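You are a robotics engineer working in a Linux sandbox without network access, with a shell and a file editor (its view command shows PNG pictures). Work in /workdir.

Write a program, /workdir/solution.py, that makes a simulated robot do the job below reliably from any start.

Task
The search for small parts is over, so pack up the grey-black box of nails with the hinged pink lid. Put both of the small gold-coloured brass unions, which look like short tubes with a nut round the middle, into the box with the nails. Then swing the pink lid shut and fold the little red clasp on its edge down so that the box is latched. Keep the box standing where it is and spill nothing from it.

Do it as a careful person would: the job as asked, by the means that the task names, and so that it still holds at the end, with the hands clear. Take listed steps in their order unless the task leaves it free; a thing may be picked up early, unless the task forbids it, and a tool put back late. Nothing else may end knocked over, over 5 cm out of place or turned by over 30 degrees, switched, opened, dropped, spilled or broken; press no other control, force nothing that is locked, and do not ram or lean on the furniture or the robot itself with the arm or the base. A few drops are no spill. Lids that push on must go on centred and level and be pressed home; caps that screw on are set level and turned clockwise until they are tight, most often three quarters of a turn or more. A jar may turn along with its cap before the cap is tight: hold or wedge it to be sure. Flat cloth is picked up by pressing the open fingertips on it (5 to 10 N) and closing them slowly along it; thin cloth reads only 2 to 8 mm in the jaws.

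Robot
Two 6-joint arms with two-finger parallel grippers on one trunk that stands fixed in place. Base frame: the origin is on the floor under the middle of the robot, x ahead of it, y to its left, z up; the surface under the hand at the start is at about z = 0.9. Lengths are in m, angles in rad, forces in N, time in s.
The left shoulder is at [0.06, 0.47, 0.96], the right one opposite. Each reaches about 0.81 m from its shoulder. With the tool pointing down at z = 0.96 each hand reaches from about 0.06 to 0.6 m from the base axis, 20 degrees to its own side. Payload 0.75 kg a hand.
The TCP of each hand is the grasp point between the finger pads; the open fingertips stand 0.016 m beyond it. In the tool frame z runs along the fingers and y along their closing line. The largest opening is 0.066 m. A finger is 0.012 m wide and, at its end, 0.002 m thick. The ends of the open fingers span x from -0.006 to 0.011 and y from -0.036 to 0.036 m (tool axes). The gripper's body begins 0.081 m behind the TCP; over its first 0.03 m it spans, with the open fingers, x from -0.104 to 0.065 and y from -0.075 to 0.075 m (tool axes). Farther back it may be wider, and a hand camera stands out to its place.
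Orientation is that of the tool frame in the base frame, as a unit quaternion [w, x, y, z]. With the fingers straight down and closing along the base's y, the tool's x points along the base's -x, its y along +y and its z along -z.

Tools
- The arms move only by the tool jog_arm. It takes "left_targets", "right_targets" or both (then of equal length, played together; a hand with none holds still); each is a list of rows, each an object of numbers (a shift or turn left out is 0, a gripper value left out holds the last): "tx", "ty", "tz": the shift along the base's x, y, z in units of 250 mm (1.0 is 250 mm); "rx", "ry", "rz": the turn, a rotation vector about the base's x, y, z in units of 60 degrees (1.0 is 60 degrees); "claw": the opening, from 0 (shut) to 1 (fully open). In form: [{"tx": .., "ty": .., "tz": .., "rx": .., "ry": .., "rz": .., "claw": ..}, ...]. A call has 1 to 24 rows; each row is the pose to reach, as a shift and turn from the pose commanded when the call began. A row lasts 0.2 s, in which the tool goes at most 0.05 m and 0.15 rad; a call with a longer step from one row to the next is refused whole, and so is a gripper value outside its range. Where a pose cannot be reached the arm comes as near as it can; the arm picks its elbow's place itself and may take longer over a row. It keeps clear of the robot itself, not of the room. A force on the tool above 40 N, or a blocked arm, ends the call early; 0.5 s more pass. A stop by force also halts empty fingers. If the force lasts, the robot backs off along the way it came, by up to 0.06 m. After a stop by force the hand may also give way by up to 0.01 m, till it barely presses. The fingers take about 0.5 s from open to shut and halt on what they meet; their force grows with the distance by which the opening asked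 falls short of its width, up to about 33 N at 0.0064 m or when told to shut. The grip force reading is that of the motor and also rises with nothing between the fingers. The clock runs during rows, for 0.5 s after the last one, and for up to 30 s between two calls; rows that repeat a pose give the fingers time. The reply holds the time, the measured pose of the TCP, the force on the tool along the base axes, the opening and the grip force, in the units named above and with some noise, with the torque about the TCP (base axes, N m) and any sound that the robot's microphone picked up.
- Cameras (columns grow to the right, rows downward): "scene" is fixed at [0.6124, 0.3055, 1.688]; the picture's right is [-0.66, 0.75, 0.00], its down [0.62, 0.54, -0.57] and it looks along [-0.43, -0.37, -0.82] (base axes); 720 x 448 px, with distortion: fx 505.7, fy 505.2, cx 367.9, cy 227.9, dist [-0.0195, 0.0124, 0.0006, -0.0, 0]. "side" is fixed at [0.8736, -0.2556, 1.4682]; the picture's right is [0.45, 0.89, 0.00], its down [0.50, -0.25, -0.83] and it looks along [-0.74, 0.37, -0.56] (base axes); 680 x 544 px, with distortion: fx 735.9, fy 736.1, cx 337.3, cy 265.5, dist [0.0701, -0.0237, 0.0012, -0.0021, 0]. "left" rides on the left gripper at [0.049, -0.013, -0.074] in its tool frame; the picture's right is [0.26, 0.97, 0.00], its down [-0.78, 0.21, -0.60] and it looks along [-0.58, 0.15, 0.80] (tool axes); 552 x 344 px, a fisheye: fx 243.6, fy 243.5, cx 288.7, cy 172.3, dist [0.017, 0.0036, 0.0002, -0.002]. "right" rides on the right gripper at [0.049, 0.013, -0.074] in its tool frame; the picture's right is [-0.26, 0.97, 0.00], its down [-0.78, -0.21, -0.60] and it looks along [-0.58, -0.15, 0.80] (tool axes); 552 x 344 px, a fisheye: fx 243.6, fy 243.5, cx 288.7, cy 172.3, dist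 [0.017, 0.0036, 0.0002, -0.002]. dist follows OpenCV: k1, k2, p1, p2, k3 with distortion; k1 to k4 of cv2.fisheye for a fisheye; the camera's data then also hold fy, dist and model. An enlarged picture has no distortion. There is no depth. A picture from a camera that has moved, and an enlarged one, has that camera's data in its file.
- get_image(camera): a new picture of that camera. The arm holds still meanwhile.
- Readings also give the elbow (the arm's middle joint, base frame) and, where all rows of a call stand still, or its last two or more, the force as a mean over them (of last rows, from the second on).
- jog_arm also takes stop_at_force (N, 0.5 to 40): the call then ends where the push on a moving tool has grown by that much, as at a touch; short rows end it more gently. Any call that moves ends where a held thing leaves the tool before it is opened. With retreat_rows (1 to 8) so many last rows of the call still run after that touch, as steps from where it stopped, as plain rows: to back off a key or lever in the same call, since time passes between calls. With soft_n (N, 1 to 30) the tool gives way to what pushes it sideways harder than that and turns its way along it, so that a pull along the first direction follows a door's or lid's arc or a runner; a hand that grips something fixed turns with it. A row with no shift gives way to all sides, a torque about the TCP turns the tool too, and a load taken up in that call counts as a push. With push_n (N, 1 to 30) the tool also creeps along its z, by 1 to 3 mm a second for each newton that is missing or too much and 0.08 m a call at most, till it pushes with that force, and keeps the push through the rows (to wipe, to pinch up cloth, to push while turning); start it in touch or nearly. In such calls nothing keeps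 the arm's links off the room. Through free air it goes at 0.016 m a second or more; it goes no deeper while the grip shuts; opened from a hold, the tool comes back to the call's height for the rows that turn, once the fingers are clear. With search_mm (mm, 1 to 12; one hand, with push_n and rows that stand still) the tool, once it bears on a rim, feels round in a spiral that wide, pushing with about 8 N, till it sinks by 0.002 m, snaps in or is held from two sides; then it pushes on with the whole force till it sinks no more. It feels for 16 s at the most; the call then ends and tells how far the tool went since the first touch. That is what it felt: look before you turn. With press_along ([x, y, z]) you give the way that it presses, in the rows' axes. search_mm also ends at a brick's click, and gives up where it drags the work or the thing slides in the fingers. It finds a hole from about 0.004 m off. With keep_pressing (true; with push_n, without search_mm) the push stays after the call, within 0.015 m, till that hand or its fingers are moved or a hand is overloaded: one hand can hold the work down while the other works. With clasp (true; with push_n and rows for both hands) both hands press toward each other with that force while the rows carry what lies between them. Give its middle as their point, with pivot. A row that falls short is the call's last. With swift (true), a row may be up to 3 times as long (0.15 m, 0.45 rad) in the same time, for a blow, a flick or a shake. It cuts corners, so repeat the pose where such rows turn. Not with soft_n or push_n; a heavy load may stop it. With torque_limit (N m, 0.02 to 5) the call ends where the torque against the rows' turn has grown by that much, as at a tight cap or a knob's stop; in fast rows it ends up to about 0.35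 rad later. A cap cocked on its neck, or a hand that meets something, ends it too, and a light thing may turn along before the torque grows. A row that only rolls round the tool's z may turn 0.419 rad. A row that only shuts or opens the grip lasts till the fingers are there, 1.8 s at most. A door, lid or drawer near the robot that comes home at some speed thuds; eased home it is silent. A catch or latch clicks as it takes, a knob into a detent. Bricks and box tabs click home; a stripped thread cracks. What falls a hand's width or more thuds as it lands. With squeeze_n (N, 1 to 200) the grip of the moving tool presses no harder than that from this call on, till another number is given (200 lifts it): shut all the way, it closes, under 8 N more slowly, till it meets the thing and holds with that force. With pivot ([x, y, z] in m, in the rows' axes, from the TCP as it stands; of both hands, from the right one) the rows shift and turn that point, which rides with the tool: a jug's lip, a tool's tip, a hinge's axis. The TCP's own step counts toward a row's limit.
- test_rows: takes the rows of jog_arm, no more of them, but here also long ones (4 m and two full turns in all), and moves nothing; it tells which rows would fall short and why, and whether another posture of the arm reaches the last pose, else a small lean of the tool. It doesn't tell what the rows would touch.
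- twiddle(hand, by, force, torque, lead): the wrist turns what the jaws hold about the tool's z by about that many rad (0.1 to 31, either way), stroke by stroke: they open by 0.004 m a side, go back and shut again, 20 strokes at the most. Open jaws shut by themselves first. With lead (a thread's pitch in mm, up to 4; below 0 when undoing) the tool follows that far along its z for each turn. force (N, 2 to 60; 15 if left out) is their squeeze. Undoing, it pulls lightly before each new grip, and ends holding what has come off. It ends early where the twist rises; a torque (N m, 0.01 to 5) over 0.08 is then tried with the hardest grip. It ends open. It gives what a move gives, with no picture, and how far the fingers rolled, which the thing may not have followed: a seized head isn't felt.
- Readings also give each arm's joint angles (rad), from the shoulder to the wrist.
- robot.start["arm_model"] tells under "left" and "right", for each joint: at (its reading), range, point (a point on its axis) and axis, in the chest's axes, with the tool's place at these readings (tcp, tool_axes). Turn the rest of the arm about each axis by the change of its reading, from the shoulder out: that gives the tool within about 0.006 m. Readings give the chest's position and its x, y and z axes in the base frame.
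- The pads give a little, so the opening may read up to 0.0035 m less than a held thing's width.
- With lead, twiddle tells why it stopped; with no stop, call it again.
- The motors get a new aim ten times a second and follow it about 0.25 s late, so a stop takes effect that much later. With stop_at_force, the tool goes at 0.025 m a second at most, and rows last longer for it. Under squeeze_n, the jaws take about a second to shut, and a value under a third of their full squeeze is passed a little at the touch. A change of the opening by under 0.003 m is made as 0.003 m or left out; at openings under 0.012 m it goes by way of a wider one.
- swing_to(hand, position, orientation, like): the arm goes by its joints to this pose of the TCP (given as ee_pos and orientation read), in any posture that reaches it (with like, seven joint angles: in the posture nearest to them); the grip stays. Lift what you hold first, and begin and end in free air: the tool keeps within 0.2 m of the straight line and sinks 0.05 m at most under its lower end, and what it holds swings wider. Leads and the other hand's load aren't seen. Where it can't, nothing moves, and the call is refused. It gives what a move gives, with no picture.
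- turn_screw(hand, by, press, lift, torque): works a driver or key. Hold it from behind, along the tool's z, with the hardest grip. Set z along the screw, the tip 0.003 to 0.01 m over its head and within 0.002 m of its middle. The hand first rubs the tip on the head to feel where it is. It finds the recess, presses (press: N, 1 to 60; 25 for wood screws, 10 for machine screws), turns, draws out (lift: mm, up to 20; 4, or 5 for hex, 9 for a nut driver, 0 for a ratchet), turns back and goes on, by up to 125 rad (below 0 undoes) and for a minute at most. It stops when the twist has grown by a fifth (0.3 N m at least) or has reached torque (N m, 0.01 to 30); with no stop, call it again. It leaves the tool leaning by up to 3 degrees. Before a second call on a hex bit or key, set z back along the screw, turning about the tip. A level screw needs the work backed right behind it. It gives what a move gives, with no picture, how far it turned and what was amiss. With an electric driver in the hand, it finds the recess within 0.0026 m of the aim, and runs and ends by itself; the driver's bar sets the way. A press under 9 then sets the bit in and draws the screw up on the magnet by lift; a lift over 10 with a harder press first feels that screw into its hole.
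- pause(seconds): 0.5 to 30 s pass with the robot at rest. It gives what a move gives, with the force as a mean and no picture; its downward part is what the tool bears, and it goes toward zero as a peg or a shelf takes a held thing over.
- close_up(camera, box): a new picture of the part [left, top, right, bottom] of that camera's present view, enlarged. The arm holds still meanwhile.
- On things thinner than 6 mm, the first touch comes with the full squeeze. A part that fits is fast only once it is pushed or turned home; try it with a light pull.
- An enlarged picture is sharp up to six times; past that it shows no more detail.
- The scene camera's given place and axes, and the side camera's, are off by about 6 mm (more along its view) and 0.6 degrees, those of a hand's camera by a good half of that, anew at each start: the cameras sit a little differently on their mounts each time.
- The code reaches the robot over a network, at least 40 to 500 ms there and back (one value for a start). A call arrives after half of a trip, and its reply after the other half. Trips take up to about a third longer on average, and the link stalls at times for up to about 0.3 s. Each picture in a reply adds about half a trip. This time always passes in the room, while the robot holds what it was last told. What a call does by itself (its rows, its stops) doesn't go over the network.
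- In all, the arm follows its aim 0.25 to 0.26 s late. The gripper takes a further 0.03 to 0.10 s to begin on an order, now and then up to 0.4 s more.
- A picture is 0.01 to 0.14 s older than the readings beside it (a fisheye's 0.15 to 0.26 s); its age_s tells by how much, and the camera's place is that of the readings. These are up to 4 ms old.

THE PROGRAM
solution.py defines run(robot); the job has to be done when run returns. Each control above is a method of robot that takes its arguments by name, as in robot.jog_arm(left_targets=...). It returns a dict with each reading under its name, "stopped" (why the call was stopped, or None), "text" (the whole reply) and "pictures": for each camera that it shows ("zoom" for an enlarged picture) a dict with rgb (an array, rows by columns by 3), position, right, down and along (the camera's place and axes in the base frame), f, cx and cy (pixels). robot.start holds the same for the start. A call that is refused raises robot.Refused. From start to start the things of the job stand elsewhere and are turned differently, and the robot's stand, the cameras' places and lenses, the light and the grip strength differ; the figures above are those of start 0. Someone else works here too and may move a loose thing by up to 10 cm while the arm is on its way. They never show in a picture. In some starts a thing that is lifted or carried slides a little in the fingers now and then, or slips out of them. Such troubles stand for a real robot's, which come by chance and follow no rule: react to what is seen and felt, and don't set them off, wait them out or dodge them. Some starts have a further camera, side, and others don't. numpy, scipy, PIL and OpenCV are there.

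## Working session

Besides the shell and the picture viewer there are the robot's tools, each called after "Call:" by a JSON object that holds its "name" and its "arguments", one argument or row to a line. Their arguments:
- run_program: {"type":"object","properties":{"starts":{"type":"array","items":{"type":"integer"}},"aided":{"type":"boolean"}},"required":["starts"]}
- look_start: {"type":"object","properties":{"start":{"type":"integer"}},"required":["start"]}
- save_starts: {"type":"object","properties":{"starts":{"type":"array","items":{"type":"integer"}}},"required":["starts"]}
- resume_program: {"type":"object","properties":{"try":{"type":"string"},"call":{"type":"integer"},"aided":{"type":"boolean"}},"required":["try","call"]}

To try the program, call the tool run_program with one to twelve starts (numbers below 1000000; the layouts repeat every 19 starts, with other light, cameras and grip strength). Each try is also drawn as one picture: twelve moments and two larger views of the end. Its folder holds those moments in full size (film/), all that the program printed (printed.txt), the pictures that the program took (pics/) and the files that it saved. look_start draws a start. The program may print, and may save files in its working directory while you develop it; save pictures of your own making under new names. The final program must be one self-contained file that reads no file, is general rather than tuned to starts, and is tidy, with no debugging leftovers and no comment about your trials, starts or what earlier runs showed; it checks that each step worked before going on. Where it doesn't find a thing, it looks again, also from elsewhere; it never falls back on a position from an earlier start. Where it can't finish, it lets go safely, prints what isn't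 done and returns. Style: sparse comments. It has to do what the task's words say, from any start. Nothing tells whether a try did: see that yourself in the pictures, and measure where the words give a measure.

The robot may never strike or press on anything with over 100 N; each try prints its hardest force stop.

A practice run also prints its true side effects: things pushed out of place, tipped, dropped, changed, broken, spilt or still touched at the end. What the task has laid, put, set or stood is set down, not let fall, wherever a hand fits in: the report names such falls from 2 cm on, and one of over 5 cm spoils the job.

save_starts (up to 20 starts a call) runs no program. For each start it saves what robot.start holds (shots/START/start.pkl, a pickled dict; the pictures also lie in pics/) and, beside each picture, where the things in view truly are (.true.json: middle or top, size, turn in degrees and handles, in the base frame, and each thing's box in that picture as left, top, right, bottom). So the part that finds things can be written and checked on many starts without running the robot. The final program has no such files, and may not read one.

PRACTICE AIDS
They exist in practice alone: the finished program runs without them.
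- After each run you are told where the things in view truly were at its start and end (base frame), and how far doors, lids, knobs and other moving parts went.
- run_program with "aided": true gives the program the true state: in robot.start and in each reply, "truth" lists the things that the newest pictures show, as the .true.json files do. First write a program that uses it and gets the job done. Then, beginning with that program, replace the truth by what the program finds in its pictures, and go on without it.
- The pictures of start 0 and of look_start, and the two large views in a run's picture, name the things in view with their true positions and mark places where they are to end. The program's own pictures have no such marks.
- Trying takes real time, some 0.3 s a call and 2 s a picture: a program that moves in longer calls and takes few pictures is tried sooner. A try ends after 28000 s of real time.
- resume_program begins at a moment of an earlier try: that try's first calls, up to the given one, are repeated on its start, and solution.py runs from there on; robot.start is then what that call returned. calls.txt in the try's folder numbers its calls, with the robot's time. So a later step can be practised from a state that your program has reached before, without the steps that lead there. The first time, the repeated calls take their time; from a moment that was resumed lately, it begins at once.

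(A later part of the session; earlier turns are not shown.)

Call:
{"name": "run_program", "arguments": {
  "starts": [1036,1037,1038,1039,1040,1041]
}}

```text
start 1036: the program ran to its end; ended at 260 s after 136 calls; force stops 0; side effects: none; picture: runs/077_start1036/film.png
truly, at the start (base frame, m): brass union middle [0.556, 0.176, 0.906], turned 77.0 degrees; nail box middle [0.408, -0.08, 0.917], turned -90.0 degrees; brass union middle [0.463, -0.251, 0.906], turned 51.0 degrees; nail box lid middle [0.504, -0.08, 0.935], turned to 166.0 degrees (shut 0.0, open 166.0); nail box clasp middle [0.557, -0.08, 0.953], turned to 60.0 degrees (shut 0.0, open 60.0); rusty nail middle [0.382, -0.143, 0.906], turned -87.0 degrees; rusty nail middle [0.387, -0.129, 0.91], turned -128.0 degrees; rusty nail middle [0.393, -0.146, 0.91], turned -120.0 degrees; rusty nail middle [0.391, -0.144, 0.906], turned 91.0 degrees; rusty nail middle [0.407, -0.145, 0.913], turned 116.0 degrees; rusty nail middle [0.405, -0.136, 0.909], turned 67.0 degrees; rusty nail middle [0.414, -0.142, 0.913], turned -69.0 degrees; rusty nail middle [0.397, -0.136, 0.906], turned -82.0 degrees; rusty nail middle [0.401, -0.141, 0.906], turned -84.0 degrees; rusty nail middle [0.411, -0.141, 0.91], turned -104.0 degrees; rusty nail middle [0.392, -0.083, 0.913], turned 101.0 degrees
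truly, at the end (base frame, m): brass union middle [0.389, -0.114, 0.914], turned 172.0 degrees; nail box middle [0.413, -0.082, 0.917], turned -92.0 degrees; brass union middle [0.385, -0.153, 0.915], turned -1.0 degrees; nail box lid middle [0.414, -0.082, 0.946], turned to -0.0 degrees (shut 0.0, open 166.0); nail box clasp middle [0.366, -0.081, 0.933], turned to -0.0 degrees (shut 0.0, open 60.0); vice jaw middle [0.284, -0.7, 0.97], slid to 0.0 (shut 0.0, open 0.08); rusty nail middle [0.395, -0.147, 0.909], turned -120.0 degrees; rusty nail middle [0.384, -0.145, 0.906], turned -88.0 degrees; rusty nail middle [0.394, -0.145, 0.906], turned 89.0 degrees; rusty nail middle [0.409, -0.148, 0.912], turned 115.0 degrees; vice screw bar middle [0.21, -0.7, 0.946], turned to 0.0 degrees (shut 0.0, open 200.0); rusty nail middle [0.427, -0.148, 0.912], turned 95.0 degrees; rusty nail middle [0.416, -0.143, 0.912], turned -69.0 degrees; rusty nail middle [0.404, -0.142, 0.906], turned -86.0 degrees; rusty nail middle [0.407, -0.138, 0.909], turned 68.0 degrees; rusty nail middle [0.412, -0.143, 0.909], turned -107.0 degrees
truly, parts that move: nail box lid turns from 0 (shut) to 166 (open) degrees: 166 at the start, -0 to 166 on the way, -0 at the end; nail box clasp turns from 0 (shut) to 60 (open) degrees: 60 at the start, -0 to 60 on the way, -0 at the end; vice jaw slides from 0 (shut) to 80 (open) mm: 0 at the start, 0 to 0 on the way, 0 at the end; vice screw bar turns from 0 (shut) to 200 (open) degrees: 0 at the start, 0 to 0 on the way, 0 at the end
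Both unions are in the box, and the box is shut and latched.

start 1037: the program ran to its end; ended at 278 s after 121 calls; force stops 0; side effects: none; picture: runs/077_start1037/film.png
truly, at the start (base frame, m): brass union middle [0.414, 0.192, 0.906], turned 29.0 degrees; nail box middle [0.359, -0.03, 0.917], turned -90.0 degrees; brass union middle [0.285, -0.256, 0.906], turned -83.0 degrees; nail box lid middle [0.454, -0.03, 0.935], turned to 166.0 degrees (shut 0.0, open 166.0); nail box clasp middle [0.507, -0.03, 0.953], turned to 60.0 degrees (shut 0.0, open 60.0); rusty nail middle [0.339, 0.034, 0.914], turned -65.0 degrees; rusty nail middle [0.343, 0.025, 0.917], turned -128.0 degrees; rusty nail middle [0.359, 0.033, 0.916], turned 45.0 degrees; rusty nail middle [0.337, -0.079, 0.91], turned -128.0 degrees; rusty nail middle [0.332, -0.093, 0.906], turned -87.0 degrees; rusty nail middle [0.343, -0.096, 0.91], turned -120.0 degrees; rusty nail middle [0.338, 0.03, 0.909], turned -124.0 degrees; rusty nail middle [0.328, 0.032, 0.906], turned -88.0 degrees; rusty nail middle [0.352, 0.029, 0.913], turned 120.0 degrees; rusty nail middle [0.357, -0.095, 0.913], turned 116.0 degrees; rusty nail middle [0.341, -0.094, 0.906], turned 91.0 degrees
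truly, at the end (base frame, m): brass union middle [0.34, -0.069, 0.914], turned -8.0 degrees; nail box middle [0.363, -0.032, 0.917], turned -92.0 degrees; brass union middle [0.335, -0.102, 0.915], turned -169.0 degrees; nail box lid middle [0.364, -0.032, 0.946], turned to -0.0 degrees (shut 0.0, open 166.0); nail box clasp middle [0.316, -0.03, 0.933], turned to -0.0 degrees (shut 0.0, open 60.0); vice jaw middle [0.234, -0.65, 0.97], slid to 0.0 (shut 0.0, open 0.08); vice screw bar middle [0.16, -0.65, 0.946], turned to 0.0 degrees (shut 0.0, open 200.0); rusty nail middle [0.359, -0.097, 0.912], turned 113.0 degrees; rusty nail middle [0.344, -0.095, 0.906], turned 90.0 degrees; rusty nail middle [0.336, -0.097, 0.906], turned -88.0 degrees; rusty nail middle [0.377, -0.098, 0.912], turned 95.0 degrees; rusty nail middle [0.366, -0.094, 0.912], turned -70.0 degrees; rusty nail middle [0.386, -0.099, 0.912], turned -127.0 degrees; rusty nail middle [0.363, -0.093, 0.909], turned -108.0 degrees; rusty nail middle [0.358, -0.088, 0.909], turned 69.0 degrees; rusty nail middle [0.35, -0.087, 0.906], turned -84.0 degrees
truly, parts that move: nail box lid turns from 0 (shut) to 166 (open) degrees: 166 at the start, -0 to 166 on the way, -0 at the end; nail box clasp turns from 0 (shut) to 60 (open) degrees: 60 at the start, -0 to 60 on the way, -0 at the end; vice jaw slides from 0 (shut) to 80 (open) mm: 0 at the start, 0 to 0 on the way, 0 at the end; vice screw bar turns from 0 (shut) to 200 (open) degrees: 0 at the start, 0 to 0 on the way, 0 at the end
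Both unions are in the box, and the box is shut and latched.

start 1038: the program ran to its end; ended at 265 s after 117 calls; force stops 0; side effects: none; picture: runs/077_start1038/film.png
truly, at the start (base frame, m): brass union middle [0.276, 0.006, 0.906], turned 150.0 degrees; nail box middle [0.358, -0.08, 0.917], turned -90.0 degrees; brass union middle [0.407, -0.321, 0.906], turned 112.0 degrees; nail box lid middle [0.454, -0.08, 0.935], turned to 166.0 degrees (shut 0.0, open 166.0); nail box clasp middle [0.507, -0.08, 0.953], turned to 60.0 degrees (shut 0.0, open 60.0); rusty nail middle [0.357, -0.145, 0.913], turned 116.0 degrees; rusty nail middle [0.343, -0.146, 0.91], turned -120.0 degrees; rusty nail middle [0.332, -0.143, 0.906], turned -87.0 degrees; rusty nail middle [0.337, -0.129, 0.91], turned -128.0 degrees; rusty nail middle [0.364, -0.142, 0.913], turned -69.0 degrees; rusty nail middle [0.341, -0.144, 0.906], turned 91.0 degrees; rusty nail middle [0.355, -0.136, 0.909], turned 67.0 degrees; rusty nail middle [0.361, -0.141, 0.91], turned -104.0 degrees; rusty nail middle [0.375, -0.145, 0.912], turned 96.0 degrees; rusty nail middle [0.351, -0.14, 0.906], turned -84.0 degrees; rusty nail middle [0.347, -0.136, 0.906], turned -82.0 degrees
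truly, at the end (base frame, m): brass union middle [0.337, -0.116, 0.914], turned 136.0 degrees; nail box middle [0.364, -0.081, 0.917], turned -92.0 degrees; brass union middle [0.337, -0.152, 0.915], turned 11.0 degrees; nail box lid middle [0.365, -0.081, 0.946], turned to -0.0 degrees (shut 0.0, open 166.0); nail box clasp middle [0.317, -0.08, 0.933], turned to -0.0 degrees (shut 0.0, open 60.0); rusty nail middle [0.36, -0.147, 0.912], turned 115.0 degrees; rusty nail middle [0.378, -0.147, 0.912], turned 95.0 degrees; rusty nail middle [0.367, -0.144, 0.912], turned -69.0 degrees; rusty nail middle [0.365, -0.143, 0.906], turned 93.0 degrees; rusty nail middle [0.359, -0.138, 0.909], turned 71.0 degrees; rusty nail middle [0.388, -0.149, 0.912], turned -125.0 degrees; rusty nail middle [0.363, -0.142, 0.909], turned -107.0 degrees; vice jaw middle [0.234, -0.7, 0.97], slid to 0.0 (shut 0.0, open 0.08); rusty nail middle [0.386, -0.143, 0.91], turned -118.0 degrees; rusty nail middle [0.383, -0.135, 0.912], turned 69.0 degrees; rusty nail middle [0.395, -0.147, 0.906], turned -91.0 degrees
truly, parts that move: nail box lid turns from 0 (shut) to 166 (open) degrees: 166 at the start, -0 to 166 on the way, -0 at the end; nail box clasp turns from 0 (shut) to 60 (open) degrees: 60 at the start, -0 to 60 on the way, -0 at the end; vice jaw slides from 0 (shut) to 80 (open) mm: 0 at the start, 0 to 0 on the way, 0 at the end
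Both unions are in the box, and the box is shut and latched.

start 1039: the program ran to its end; ended at 241 s after 128 calls; force stops 0; side effects: none; picture: runs/077_start1039/film.png
truly, at the start (base frame, m): brass union middle [0.43, 0.174, 0.906], turned 4.0 degrees; nail box middle [0.359, -0.03, 0.917], turned -90.0 degrees; brass union middle [0.335, -0.252, 0.906], turned -120.0 degrees; nail box lid middle [0.454, -0.03, 0.935], turned to 166.0 degrees (shut 0.0, open 166.0); nail box clasp middle [0.507, -0.03, 0.953], turned to 60.0 degrees (shut 0.0, open 60.0); rusty nail middle [0.343, 0.025, 0.917], turned -128.0 degrees; rusty nail middle [0.339, 0.034, 0.914], turned -65.0 degrees; rusty nail middle [0.359, 0.033, 0.916], turned 45.0 degrees; rusty nail middle [0.338, 0.03, 0.909], turned -124.0 degrees; rusty nail middle [0.328, 0.032, 0.906], turned -88.0 degrees; rusty nail middle [0.352, 0.03, 0.913], turned 120.0 degrees; rusty nail middle [0.349, 0.029, 0.91], turned 67.0 degrees; rusty nail middle [0.337, -0.079, 0.91], turned -128.0 degrees; rusty nail middle [0.339, 0.03, 0.906], turned 93.0 degrees; rusty nail middle [0.332, -0.093, 0.906], turned -87.0 degrees; rusty nail middle [0.343, -0.096, 0.91], turned -120.0 degrees
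truly, at the end (base frame, m): brass union middle [0.336, -0.067, 0.915], turned 0.0 degrees; nail box middle [0.363, -0.03, 0.917], turned -91.0 degrees; brass union middle [0.345, -0.102, 0.917], turned -174.0 degrees; nail box lid middle [0.364, -0.03, 0.946], turned to -0.0 degrees (shut 0.0, open 166.0); nail box clasp middle [0.316, -0.029, 0.933], turned to -0.0 degrees (shut 0.0, open 60.0); vice jaw middle [0.235, -0.65, 0.97], slid to 0.0 (shut 0.0, open 0.08); vice screw bar middle [0.16, -0.65, 0.946], turned to 0.0 degrees (shut 0.0, open 200.0); rusty nail middle [0.36, -0.095, 0.912], turned 115.0 degrees; rusty nail middle [0.346, -0.095, 0.909], turned -121.0 degrees; rusty nail middle [0.345, -0.093, 0.906], turned 90.0 degrees; rusty nail middle [0.336, -0.095, 0.906], turned -86.0 degrees; rusty nail middle [0.378, -0.096, 0.912], turned 96.0 degrees; rusty nail middle [0.367, -0.092, 0.912], turned -69.0 degrees; rusty nail middle [0.388, -0.098, 0.912], turned -124.0 degrees; rusty nail middle [0.364, -0.091, 0.909], turned -106.0 degrees; rusty nail middle [0.359, -0.086, 0.909], turned 69.0 degrees
truly, parts that move: nail box lid turns from 0 (shut) to 166 (open) degrees: 166 at the start, -0 to 166 on the way, -0 at the end; nail box clasp turns from 0 (shut) to 60 (open) degrees: 60 at the start, -0 to 60 on the way, -0 at the end; vice jaw slides from 0 (shut) to 80 (open) mm: 0 at the start, 0 to 0 on the way, 0 at the end; vice screw bar turns from 0 (shut) to 200 (open) degrees: 0 at the start, 0 to 0 on the way, 0 at the end
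Both unions are in the box, and the box is shut and latched.

start 1040: the program ran to its end; ended at 246 s after 118 calls; force stops 0; side effects: none; picture: runs/077_start1040/film.png
truly, at the start (base frame, m): brass union middle [0.444, 0.167, 0.906], turned 166.0 degrees; nail box middle [0.359, -0.03, 0.917], turned -90.0 degrees; brass union middle [0.283, -0.197, 0.906], turned -155.0 degrees; nail box lid middle [0.454, -0.03, 0.935], turned to 166.0 degrees (shut 0.0, open 166.0); nail box clasp middle [0.507, -0.03, 0.953], turned to 60.0 degrees (shut 0.0, open 60.0); rusty nail middle [0.339, 0.034, 0.914], turned -65.0 degrees; rusty nail middle [0.343, 0.025, 0.917], turned -128.0 degrees; rusty nail middle [0.359, 0.033, 0.916], turned 45.0 degrees; rusty nail middle [0.338, 0.03, 0.909], turned -124.0 degrees; rusty nail middle [0.328, 0.032, 0.906], turned -88.0 degrees; rusty nail middle [0.352, 0.03, 0.913], turned 120.0 degrees; rusty nail middle [0.349, 0.029, 0.91], turned 67.0 degrees; rusty nail middle [0.339, 0.03, 0.906], turned 93.0 degrees; rusty nail middle [0.366, 0.027, 0.913], turned -77.0 degrees; rusty nail middle [0.348, 0.027, 0.906], turned -85.0 degrees; rusty nail middle [0.358, 0.029, 0.909], turned -106.0 degrees
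truly, at the end (base frame, m): brass union middle [0.335, -0.069, 0.913], turned 168.0 degrees; nail box middle [0.363, -0.033, 0.917], turned -92.0 degrees; brass union middle [0.334, -0.103, 0.914], turned -176.0 degrees; nail box lid middle [0.364, -0.033, 0.946], turned to -0.0 degrees (shut 0.0, open 166.0); nail box clasp middle [0.316, -0.031, 0.933], turned to -0.0 degrees (shut 0.0, open 60.0); vice jaw middle [0.235, -0.65, 0.97], slid to 0.0 (shut 0.0, open 0.08); vice screw bar middle [0.16, -0.65, 0.946], turned to 0.0 degrees (shut 0.0, open 200.0); rusty nail middle [0.346, -0.1, 0.91], turned -117.0 degrees; rusty nail middle [0.359, -0.098, 0.912], turned 112.0 degrees; rusty nail middle [0.343, -0.096, 0.906], turned 89.0 degrees; rusty nail middle [0.335, -0.097, 0.906], turned -89.0 degrees; rusty nail middle [0.376, -0.099, 0.912], turned 95.0 degrees; rusty nail middle [0.366, -0.095, 0.913], turned -71.0 degrees; rusty nail middle [0.386, -0.1, 0.913], turned -128.0 degrees; rusty nail middle [0.363, -0.094, 0.91], turned -107.0 degrees; rusty nail middle [0.358, -0.089, 0.909], turned 67.0 degrees
truly, parts that move: nail box lid turns from 0 (shut) to 166 (open) degrees: 166 at the start, -0 to 166 on the way, -0 at the end; nail box clasp turns from 0 (shut) to 60 (open) degrees: 60 at the start, -0 to 60 on the way, -0 at the end; vice jaw slides from 0 (shut) to 80 (open) mm: 0 at the start, 0 to 0 on the way, 0 at the end; vice screw bar turns from 0 (shut) to 200 (open) degrees: 0 at the start, 0 to 0 on the way, 0 at the end
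Both unions are in the box, and the box is shut and latched.

start 1041: the program ran to its end; ended at 239 s after 122 calls; force stops 0; side effects: none; picture: runs/077_start1041/film.png
truly, at the start (base frame, m): brass union middle [0.487, 0.133, 0.906], turned -164.0 degrees; nail box middle [0.359, -0.03, 0.917], turned -90.0 degrees; brass union middle [0.506, -0.137, 0.906], turned 111.0 degrees; nail box lid middle [0.454, -0.03, 0.935], turned to 166.0 degrees (shut 0.0, open 166.0); nail box clasp middle [0.507, -0.03, 0.953], turned to 60.0 degrees (shut 0.0, open 60.0); rusty nail middle [0.339, 0.034, 0.914], turned -65.0 degrees; rusty nail middle [0.343, 0.025, 0.917], turned -128.0 degrees; rusty nail middle [0.359, 0.033, 0.916], turned 45.0 degrees; rusty nail middle [0.338, 0.03, 0.909], turned -124.0 degrees; rusty nail middle [0.328, 0.032, 0.906], turned -88.0 degrees; rusty nail middle [0.352, 0.03, 0.913], turned 120.0 degrees; rusty nail middle [0.349, 0.029, 0.91], turned 67.0 degrees; rusty nail middle [0.339, 0.03, 0.906], turned 93.0 degrees; rusty nail middle [0.357, -0.095, 0.913], turned 116.0 degrees; rusty nail middle [0.366, 0.027, 0.913], turned -77.0 degrees; rusty nail middle [0.343, -0.096, 0.91], turned -120.0 degrees
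truly, at the end (base frame, m): brass union middle [0.336, -0.067, 0.913], turned 174.0 degrees; nail box middle [0.363, -0.03, 0.917], turned -91.0 degrees; brass union middle [0.34, -0.103, 0.915], turned 7.0 degrees; nail box lid middle [0.364, -0.03, 0.946], turned to -0.0 degrees (shut 0.0, open 166.0); nail box clasp middle [0.317, -0.029, 0.933], turned to -0.0 degrees (shut 0.0, open 60.0); vice jaw middle [0.235, -0.65, 0.97], slid to 0.0 (shut 0.0, open 0.08); vice screw bar middle [0.16, -0.65, 0.946], turned to 0.0 degrees (shut 0.0, open 200.0); rusty nail middle [0.36, -0.096, 0.912], turned 115.0 degrees; rusty nail middle [0.341, -0.094, 0.906], turned 88.0 degrees; rusty nail middle [0.334, -0.095, 0.906], turned -87.0 degrees; rusty nail middle [0.378, -0.096, 0.912], turned 96.0 degrees; rusty nail middle [0.34, -0.092, 0.909], turned -139.0 degrees; rusty nail middle [0.367, -0.092, 0.912], turned -68.0 degrees; rusty nail middle [0.388, -0.097, 0.912], turned -126.0 degrees; rusty nail middle [0.36, -0.087, 0.909], turned 73.0 degrees; rusty nail middle [0.364, -0.091, 0.909], turned -105.0 degrees
truly, parts that move: nail box lid turns from 0 (shut) to 166 (open) degrees: 166 at the start, -0 to 166 on the way, -0 at the end; nail box clasp turns from 0 (shut) to 60 (open) degrees: 60 at the start, -0 to 60 on the way, -0 at the end; vice jaw slides from 0 (shut) to 80 (open) mm: 0 at the start, 0 to 0 on the way, 0 at the end; vice screw bar turns from 0 (shut) to 200 (open) degrees: 0 at the start, 0 to 0 on the way, 0 at the end; counting scale tare button slides from 0 (shut) to 2 (open) mm: -0 at the start, -0 to -0 on the way, -0 at the end
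Both unions are in the box, and the box is shut and latched.
```

Call:
{"name": "run_program", "arguments": {
  "starts": [1042,1043,1044,1045]
}}

```text
start 1042: the program ran to its end; ended at 244 s after 118 calls; force stops 0; side effects: none; picture: runs/078_start1042/film.png
truly, at the start (base frame, m): brass union middle [0.445, 0.083, 0.906], turned -167.0 degrees; nail box middle [0.408, -0.08, 0.917], turned -90.0 degrees; brass union middle [0.453, -0.233, 0.906], turned -126.0 degrees; nail box lid middle [0.504, -0.08, 0.935], turned to 166.0 degrees (shut 0.0, open 166.0); nail box clasp middle [0.557, -0.08, 0.953], turned to 60.0 degrees (shut 0.0, open 60.0); rusty nail middle [0.382, -0.143, 0.906], turned -87.0 degrees; rusty nail middle [0.393, -0.146, 0.91], turned -120.0 degrees; rusty nail middle [0.391, -0.144, 0.906], turned 91.0 degrees; rusty nail middle [0.387, -0.129, 0.91], turned -128.0 degrees; rusty nail middle [0.407, -0.145, 0.913], turned 116.0 degrees; rusty nail middle [0.397, -0.136, 0.906], turned -82.0 degrees; rusty nail middle [0.405, -0.136, 0.909], turned 67.0 degrees; rusty nail middle [0.401, -0.141, 0.906], turned -84.0 degrees; rusty nail middle [0.414, -0.142, 0.913], turned -69.0 degrees; rusty nail middle [0.411, -0.141, 0.91], turned -104.0 degrees; rusty nail middle [0.425, -0.145, 0.912], turned 96.0 degrees
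truly, at the end (base frame, m): brass union middle [0.388, -0.116, 0.914], turned 148.0 degrees; nail box middle [0.413, -0.082, 0.917], turned -92.0 degrees; brass union middle [0.387, -0.151, 0.916], turned 180.0 degrees; nail box lid middle [0.414, -0.082, 0.946], turned to -0.0 degrees (shut 0.0, open 166.0); nail box clasp middle [0.367, -0.081, 0.933], turned to -0.0 degrees (shut 0.0, open 60.0); vice jaw middle [0.284, -0.7, 0.97], slid to 0.0 (shut 0.0, open 0.08); rusty nail middle [0.396, -0.147, 0.91], turned -121.0 degrees; rusty nail middle [0.385, -0.144, 0.906], turned -89.0 degrees; rusty nail middle [0.395, -0.145, 0.906], turned 90.0 degrees; rusty nail middle [0.41, -0.147, 0.912], turned 114.0 degrees; vice screw bar middle [0.21, -0.7, 0.946], turned to 0.0 degrees (shut 0.0, open 200.0); rusty nail middle [0.417, -0.144, 0.912], turned -70.0 degrees; rusty nail middle [0.428, -0.148, 0.912], turned 95.0 degrees; rusty nail middle [0.405, -0.143, 0.906], turned -86.0 degrees; rusty nail middle [0.409, -0.138, 0.909], turned 69.0 degrees; rusty nail middle [0.414, -0.143, 0.909], turned -106.0 degrees
truly, parts that move: nail box lid turns from 0 (shut) to 166 (open) degrees: 166 at the start, -0 to 166 on the way, -0 at the end; nail box clasp turns from 0 (shut) to 60 (open) degrees: 60 at the start, -0 to 60 on the way, -0 at the end; vice jaw slides from 0 (shut) to 80 (open) mm: 0 at the start, 0 to 0 on the way, 0 at the end; vice screw bar turns from 0 (shut) to 200 (open) degrees: 0 at the start, 0 to 0 on the way, 0 at the end
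Both unions are in the box, and the box is shut and latched.

start 1043: the program ran to its end; ended at 228 s after 117 calls; force stops 0; side effects: none; picture: runs/078_start1043/film.png
truly, at the start (base frame, m): brass union middle [0.276, 0.191, 0.906], turned 67.0 degrees; nail box middle [0.359, -0.03, 0.917], turned -90.0 degrees; brass union middle [0.381, -0.269, 0.906], turned -112.0 degrees; nail box lid middle [0.454, -0.03, 0.935], turned to 166.0 degrees (shut 0.0, open 166.0); nail box clasp middle [0.507, -0.03, 0.953], turned to 60.0 degrees (shut 0.0, open 60.0); rusty nail middle [0.343, 0.025, 0.917], turned -128.0 degrees; rusty nail middle [0.339, 0.034, 0.914], turned -65.0 degrees; rusty nail middle [0.359, 0.033, 0.916], turned 45.0 degrees; rusty nail middle [0.338, 0.03, 0.909], turned -124.0 degrees; rusty nail middle [0.328, 0.032, 0.906], turned -88.0 degrees; rusty nail middle [0.352, 0.03, 0.913], turned 120.0 degrees; rusty nail middle [0.349, 0.029, 0.91], turned 67.0 degrees; rusty nail middle [0.339, 0.03, 0.906], turned 93.0 degrees; rusty nail middle [0.366, 0.027, 0.913], turned -77.0 degrees; rusty nail middle [0.348, 0.027, 0.906], turned -85.0 degrees; rusty nail middle [0.358, 0.029, 0.909], turned -106.0 degrees
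truly, at the end (base frame, m): brass union middle [0.338, -0.067, 0.913], turned 169.0 degrees; nail box middle [0.365, -0.031, 0.917], turned -92.0 degrees; brass union middle [0.337, -0.101, 0.914], turned -166.0 degrees; nail box lid middle [0.366, -0.031, 0.946], turned to -0.0 degrees (shut 0.0, open 166.0); nail box clasp middle [0.319, -0.029, 0.933], turned to -0.0 degrees (shut 0.0, open 60.0); vice jaw middle [0.235, -0.65, 0.97], slid to 0.0 (shut 0.0, open 0.08); vice screw bar middle [0.16, -0.65, 0.946], turned to 0.0 degrees (shut 0.0, open 200.0); rusty nail middle [0.361, -0.096, 0.912], turned 116.0 degrees; rusty nail middle [0.348, -0.098, 0.909], turned -119.0 degrees; rusty nail middle [0.346, -0.094, 0.906], turned 89.0 degrees; rusty nail middle [0.379, -0.097, 0.912], turned 95.0 degrees; rusty nail middle [0.369, -0.093, 0.913], turned -70.0 degrees; rusty nail middle [0.389, -0.099, 0.912], turned -126.0 degrees; rusty nail middle [0.366, -0.092, 0.91], turned -107.0 degrees; rusty nail middle [0.361, -0.087, 0.909], turned 67.0 degrees; rusty nail middle [0.356, -0.091, 0.906], turned -86.0 degrees
truly, parts that move: nail box lid turns from 0 (shut) to 166 (open) degrees: 166 at the start, -0 to 166 on the way, -0 at the end; nail box clasp turns from 0 (shut) to 60 (open) degrees: 60 at the start, -0 to 60 on the way, -0 at the end; vice jaw slides from 0 (shut) to 80 (open) mm: 0 at the start, 0 to 0 on the way, 0 at the end; vice screw bar turns from 0 (shut) to 200 (open) degrees: 0 at the start, 0 to 0 on the way, 0 at the end
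Both unions are in the box, and the box is shut and latched.

start 1044: the program ran to its end; ended at 257 s after 122 calls; force stops 0; side effects: none; picture: runs/078_start1044/film.png
truly, at the start (base frame, m): brass union middle [0.543, 0.136, 0.906], turned 24.0 degrees; nail box middle [0.409, -0.08, 0.917], turned -90.0 degrees; brass union middle [0.441, -0.314, 0.906], turned -34.0 degrees; nail box lid middle [0.504, -0.08, 0.935], turned to 166.0 degrees (shut 0.0, open 166.0); nail box clasp middle [0.557, -0.08, 0.953], turned to 60.0 degrees (shut 0.0, open 60.0); rusty nail middle [0.382, -0.143, 0.906], turned -87.0 degrees; rusty nail middle [0.393, -0.146, 0.91], turned -120.0 degrees; rusty nail middle [0.391, -0.144, 0.906], turned 91.0 degrees; rusty nail middle [0.387, -0.129, 0.91], turned -128.0 degrees; rusty nail middle [0.407, -0.145, 0.913], turned 116.0 degrees; rusty nail middle [0.405, -0.136, 0.909], turned 67.0 degrees; rusty nail middle [0.414, -0.142, 0.913], turned -69.0 degrees; rusty nail middle [0.411, -0.141, 0.91], turned -104.0 degrees; rusty nail middle [0.425, -0.145, 0.912], turned 96.0 degrees; rusty nail middle [0.429, -0.133, 0.913], turned 68.0 degrees; rusty nail middle [0.433, -0.146, 0.913], turned -130.0 degrees
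truly, at the end (base frame, m): nail box middle [0.413, -0.081, 0.917], turned -91.0 degrees; brass union middle [0.391, -0.152, 0.917], turned -3.0 degrees; nail box lid middle [0.414, -0.081, 0.946], turned to -0.0 degrees (shut 0.0, open 166.0); nail box clasp middle [0.366, -0.08, 0.933], turned to -0.0 degrees (shut 0.0, open 60.0); vice jaw middle [0.285, -0.7, 0.97], slid to 0.0 (shut 0.0, open 0.08); rusty nail middle [0.408, -0.148, 0.912], turned 120.0 degrees; rusty nail middle [0.395, -0.146, 0.909], turned -121.0 degrees; vice screw bar middle [0.21, -0.7, 0.946], turned to 0.0 degrees (shut 0.0, open 200.0); counting scale tare button middle [0.634, -0.255, 0.919], slid to -0.0 (shut 0.0, open 0.002); rusty nail middle [0.399, -0.025, 0.917], turned -129.0 degrees
truly, parts that move: nail box lid turns from 0 (shut) to 166 (open) degrees: 166 at the start, -0 to 166 on the way, -0 at the end; nail box clasp turns from 0 (shut) to 60 (open) degrees: 60 at the start, -0 to 60 on the way, -0 at the end; vice jaw slides from 0 (shut) to 80 (open) mm: 0 at the start, 0 to 0 on the way, 0 at the end; vice screw bar turns from 0 (shut) to 200 (open) degrees: 0 at the start, 0 to 0 on the way, 0 at the end; counting scale tare button slides from 0 (shut) to 2 (open) mm: -0 at the start, -0 to -0 on the way, -0 at the end
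Both unions are in the box, and the box is shut and latched.

start 1045: the program ran to its end; ended at 231 s after 113 calls; force stops 0; side effects: none; picture: runs/078_start1045/film.png
truly, at the start (base frame, m): brass union middle [0.422, 0.201, 0.906], turned 118.0 degrees; nail box middle [0.359, -0.03, 0.917], turned -90.0 degrees; brass union middle [0.323, -0.183, 0.906], turned 97.0 degrees; nail box lid middle [0.454, -0.03, 0.935], turned to 166.0 degrees (shut 0.0, open 166.0); nail box clasp middle [0.507, -0.03, 0.953], turned to 60.0 degrees (shut 0.0, open 60.0); rusty nail middle [0.339, 0.034, 0.914], turned -65.0 degrees; rusty nail middle [0.343, 0.025, 0.917], turned -128.0 degrees; rusty nail middle [0.359, 0.033, 0.916], turned 45.0 degrees; rusty nail middle [0.338, 0.03, 0.909], turned -124.0 degrees; rusty nail middle [0.328, 0.032, 0.906], turned -88.0 degrees; rusty nail middle [0.352, 0.03, 0.913], turned 120.0 degrees; rusty nail middle [0.349, 0.029, 0.91], turned 67.0 degrees; rusty nail middle [0.339, 0.03, 0.906], turned 93.0 degrees; rusty nail middle [0.343, -0.096, 0.91], turned -120.0 degrees; rusty nail middle [0.332, -0.093, 0.906], turned -87.0 degrees; rusty nail middle [0.337, -0.079, 0.91], turned -128.0 degrees
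truly, at the end (base frame, m): brass union middle [0.336, -0.068, 0.912], turned 165.0 degrees; nail box middle [0.363, -0.032, 0.917], turned -92.0 degrees; brass union middle [0.335, -0.104, 0.914], turned 9.0 degrees; nail box lid middle [0.364, -0.032, 0.946], turned to -0.0 degrees (shut 0.0, open 166.0); nail box clasp middle [0.316, -0.03, 0.933], turned to -0.0 degrees (shut 0.0, open 60.0); vice jaw middle [0.235, -0.65, 0.97], slid to 0.0 (shut 0.0, open 0.08); vice screw bar middle [0.16, -0.65, 0.946], turned to 0.0 degrees (shut 0.0, open 200.0); rusty nail middle [0.359, -0.097, 0.912], turned 117.0 degrees; rusty nail middle [0.348, -0.1, 0.91], turned -113.0 degrees; rusty nail middle [0.336, -0.097, 0.906], turned -86.0 degrees; rusty nail middle [0.377, -0.097, 0.912], turned 95.0 degrees; rusty nail middle [0.367, -0.093, 0.912], turned -70.0 degrees; rusty nail middle [0.387, -0.099, 0.912], turned -125.0 degrees; rusty nail middle [0.364, -0.092, 0.909], turned -106.0 degrees; rusty nail middle [0.359, -0.088, 0.909], turned 69.0 degrees; rusty nail middle [0.354, -0.092, 0.906], turned -85.0 degrees
truly, parts that move: nail box lid turns from 0 (shut) to 166 (open) degrees: 166 at the start, -0 to 166 on the way, -0 at the end; nail box clasp turns from 0 (shut) to 60 (open) degrees: 60 at the start, -0 to 60 on the way, -0 at the end; vice jaw slides from 0 (shut) to 80 (open) mm: 0 at the start, 0 to 0 on the way, 0 at the end; vice screw bar turns from 0 (shut) to 200 (open) degrees: 0 at the start, 0 to 0 on the way, 0 at the end
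Both unions are in the box, and the box is shut and latched.
```

```bash
cd /workdir; cmp solution.py dev/sol_077.py && echo same; for r in runs/07[78]_start*; do echo ${r: -4}: $(ls $r/pics | grep png | grep -v '^000' | sed 's/.png//' | sed 's/.*_left/L/;s/.*_right/R/;s/.*_scene/c/;s/.*_side/s/' | tr -d '\n'); done
```

```text
same
1036: csLLRRcsRRRRcsLLLLLLLLLRR
1037: csLLRRcsRRRRRRcsLLLLLLRR
1038: csLLRRcsLLLLcsRRRRRLLRR
1039: csLLRRcsLLLLcsRRRRRRLLRRR
1040: csLLRRcsLLLLcsRRRRLLLRR
1041: csLLRRcsRRRRcsLLLLLLRR
1042: csLLRRcsLLLLcsRRRRLLLRR
1043: csLLRRcsRRRRcsLLLLLLRR
1044: csLLRRcsLLLLcsRRRRLLRR
1045: csLLRRcsRRRRcsLLLLLLRR
```

```bash
cd /workdir; ls runs/078_start1044 runs/078_start1044/pics; cat runs/078_start1044/printed.txt; cat runs/078_start1044/calls.txt | cut -c1-160; cmp solution.py dev/sol_077.py && echo same
```

```text
runs/078_start1044:
calls.txt
film
film.png
pics
printed.txt
solution.py

runs/078_start1044/pics:
000_left.json
000_left.png
000_right.json
000_right.png
000_scene.json
000_scene.png
000_side.json
000_side.png
002_scene.json
002_scene.png
003_side.json
003_side.png
007_left.json
007_left.png
011_left.json
011_left.png
017_right.json
017_right.png
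021_right.json
021_right.png
023_scene.json
023_scene.png
024_side.json
024_side.png
028_left.json
028_left.png
032_left.json
032_left.png
052_left.json
052_left.png
064_left.json
064_left.png
067_scene.json
067_scene.png
068_side.json
068_side.png
071_right.json
071_right.png
075_right.json
075_right.png
087_right.json
087_right.png
098_right.json
098_right.png
103_left.json
103_left.png
122_left.json
122_left.png
127_right.json
127_right.png
150_right.json
150_right.png
Both unions are in the box, and the box is shut and latched.
1 3.7 s jog_arm
2 4.0 s get_image
3 4.4 s get_image
4 10.2 s jog_arm
5 11.3 s jog_arm
6 11.6 s get_image
7 16.9 s jog_arm
8 18.2 s jog_arm
9 18.4 s get_image
10 23.4 s jog_arm
11 28.0 s jog_arm
12 29.1 s jog_arm
13 29.3 s get_image
14 34.0 s jog_arm
15 35.2 s jog_arm
16 35.4 s get_image
17 40.0 s jog_arm
18 40.3 s get_image
19 40.7 s get_image
20 45.0 s jog_arm
21 46.1 s jog_arm
22 46.4 s get_image
23 51.4 s jog_arm
24 53.1 s jog_arm
25 53.4 s get_image
26 55.8 s jog_arm
27 57.9 s jog_arm
28 59.1 s jog_arm
29 60.2 s jog_arm
30 61.4 s jog_arm
31 62.6 s jog_arm
32 64.1 s jog_arm
33 66.7 s jog_arm
34 68.0 s jog_arm
35 73.3 s jog_arm
36 75.0 s jog_arm
37 76.8 s jog_arm
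38 78.6 s jog_arm
39 80.3 s jog_arm
40 82.2 s jog_arm
41 82.4 s get_image
42 84.4 s jog_arm
43 86.0 s jog_arm
44 87.5 s jog_arm
45 88.8 s jog_arm
46 90.8 s jog_arm
47 92.6 s jog_arm
48 96.7 s jog_arm
49 97.8 s jog_arm
50 98.1 s get_image
51 103.5 s jog_arm
52 103.8 s get_image
53 104.2 s get_image
54 107.2 s jog_arm
55 108.5 s jog_arm
56 108.7 s get_image
57 113.0 s jog_arm
58 115.0 s jog_arm
59 115.2 s get_image
60 117.5 s jog_arm
61 119.5 s jog_arm
62 120.8 s jog_arm
63 122.3 s jog_arm
64 124.8 s jog_arm
65 127.4 s jog_arm
66 129.1 s jog_arm
67 130.9 s jog_arm
68 132.7 s jog_arm
69 133.0 s get_image
70 135.2 s jog_arm
71 137.3 s jog_arm
72 138.8 s jog_arm
73 140.2 s jog_arm
74 141.7 s jog_arm
75 143.7 s jog_arm
76 147.3 s jog_arm
77 148.5 s jog_arm
78 148.7 s get_image
79 153.1 s jog_arm
80 159.5 s jog_arm
81 160.7 s jog_arm
82 160.9 s get_image
83 165.2 s jog_arm
84 166.9 s jog_arm
85 168.1 s jog_arm
86 170.1 s jog_arm
87 171.2 s jog_arm
88 172.4 s jog_arm
89 174.4 s jog_arm
90 179.6 s jog_arm
91 182.8 s jog_arm
92 186.3 s jog_arm
93 188.3 s jog_arm
94 194.7 s jog_arm
95 197.8 s jog_arm
96 199.1 s jog_arm
97 199.3 s get_image
98 204.7 s jog_arm
99 209.0 s jog_arm
100 210.1 s jog_arm
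101 210.3 s get_image
102 215.0 s jog_arm
103 216.4 s jog_arm
104 218.0 s jog_arm
105 221.2 s jog_arm
106 222.7 s jog_arm
107 223.8 s jog_arm
108 230.0 s jog_arm
109 231.1 s jog_arm
110 232.5 s jog_arm
111 233.7 s jog_arm
112 235.0 s jog_arm
113 236.2 s jog_arm
114 237.6 s jog_arm
115 238.9 s jog_arm
116 242.9 s jog_arm
117 244.5 s jog_arm
118 246.6 s jog_arm
119 250.9 s jog_arm
120 252.2 s jog_arm
121 252.4 s get_image
122 256.9 s jog_arm
same
```

```bash
cd /workdir; python3 -c "
from PIL import Image
d='runs/078_start1044/pics/'
n=['064_left','098_right','103_left']
ims=[Image.open(d+x+'.png').convert('RGB') for x in n]
ims=[i.resize((i.width*2,i.height*2),Image.LANCZOS) for i in ims]
W=ims[0].width;H=ims[0].height
o=Image.new('RGB',(W,H*3))
for k,i in enumerate(ims):o.paste(i,(0,H*k))
o.save('/tmp/v1044.png')
"
```

```text
(no output)
```

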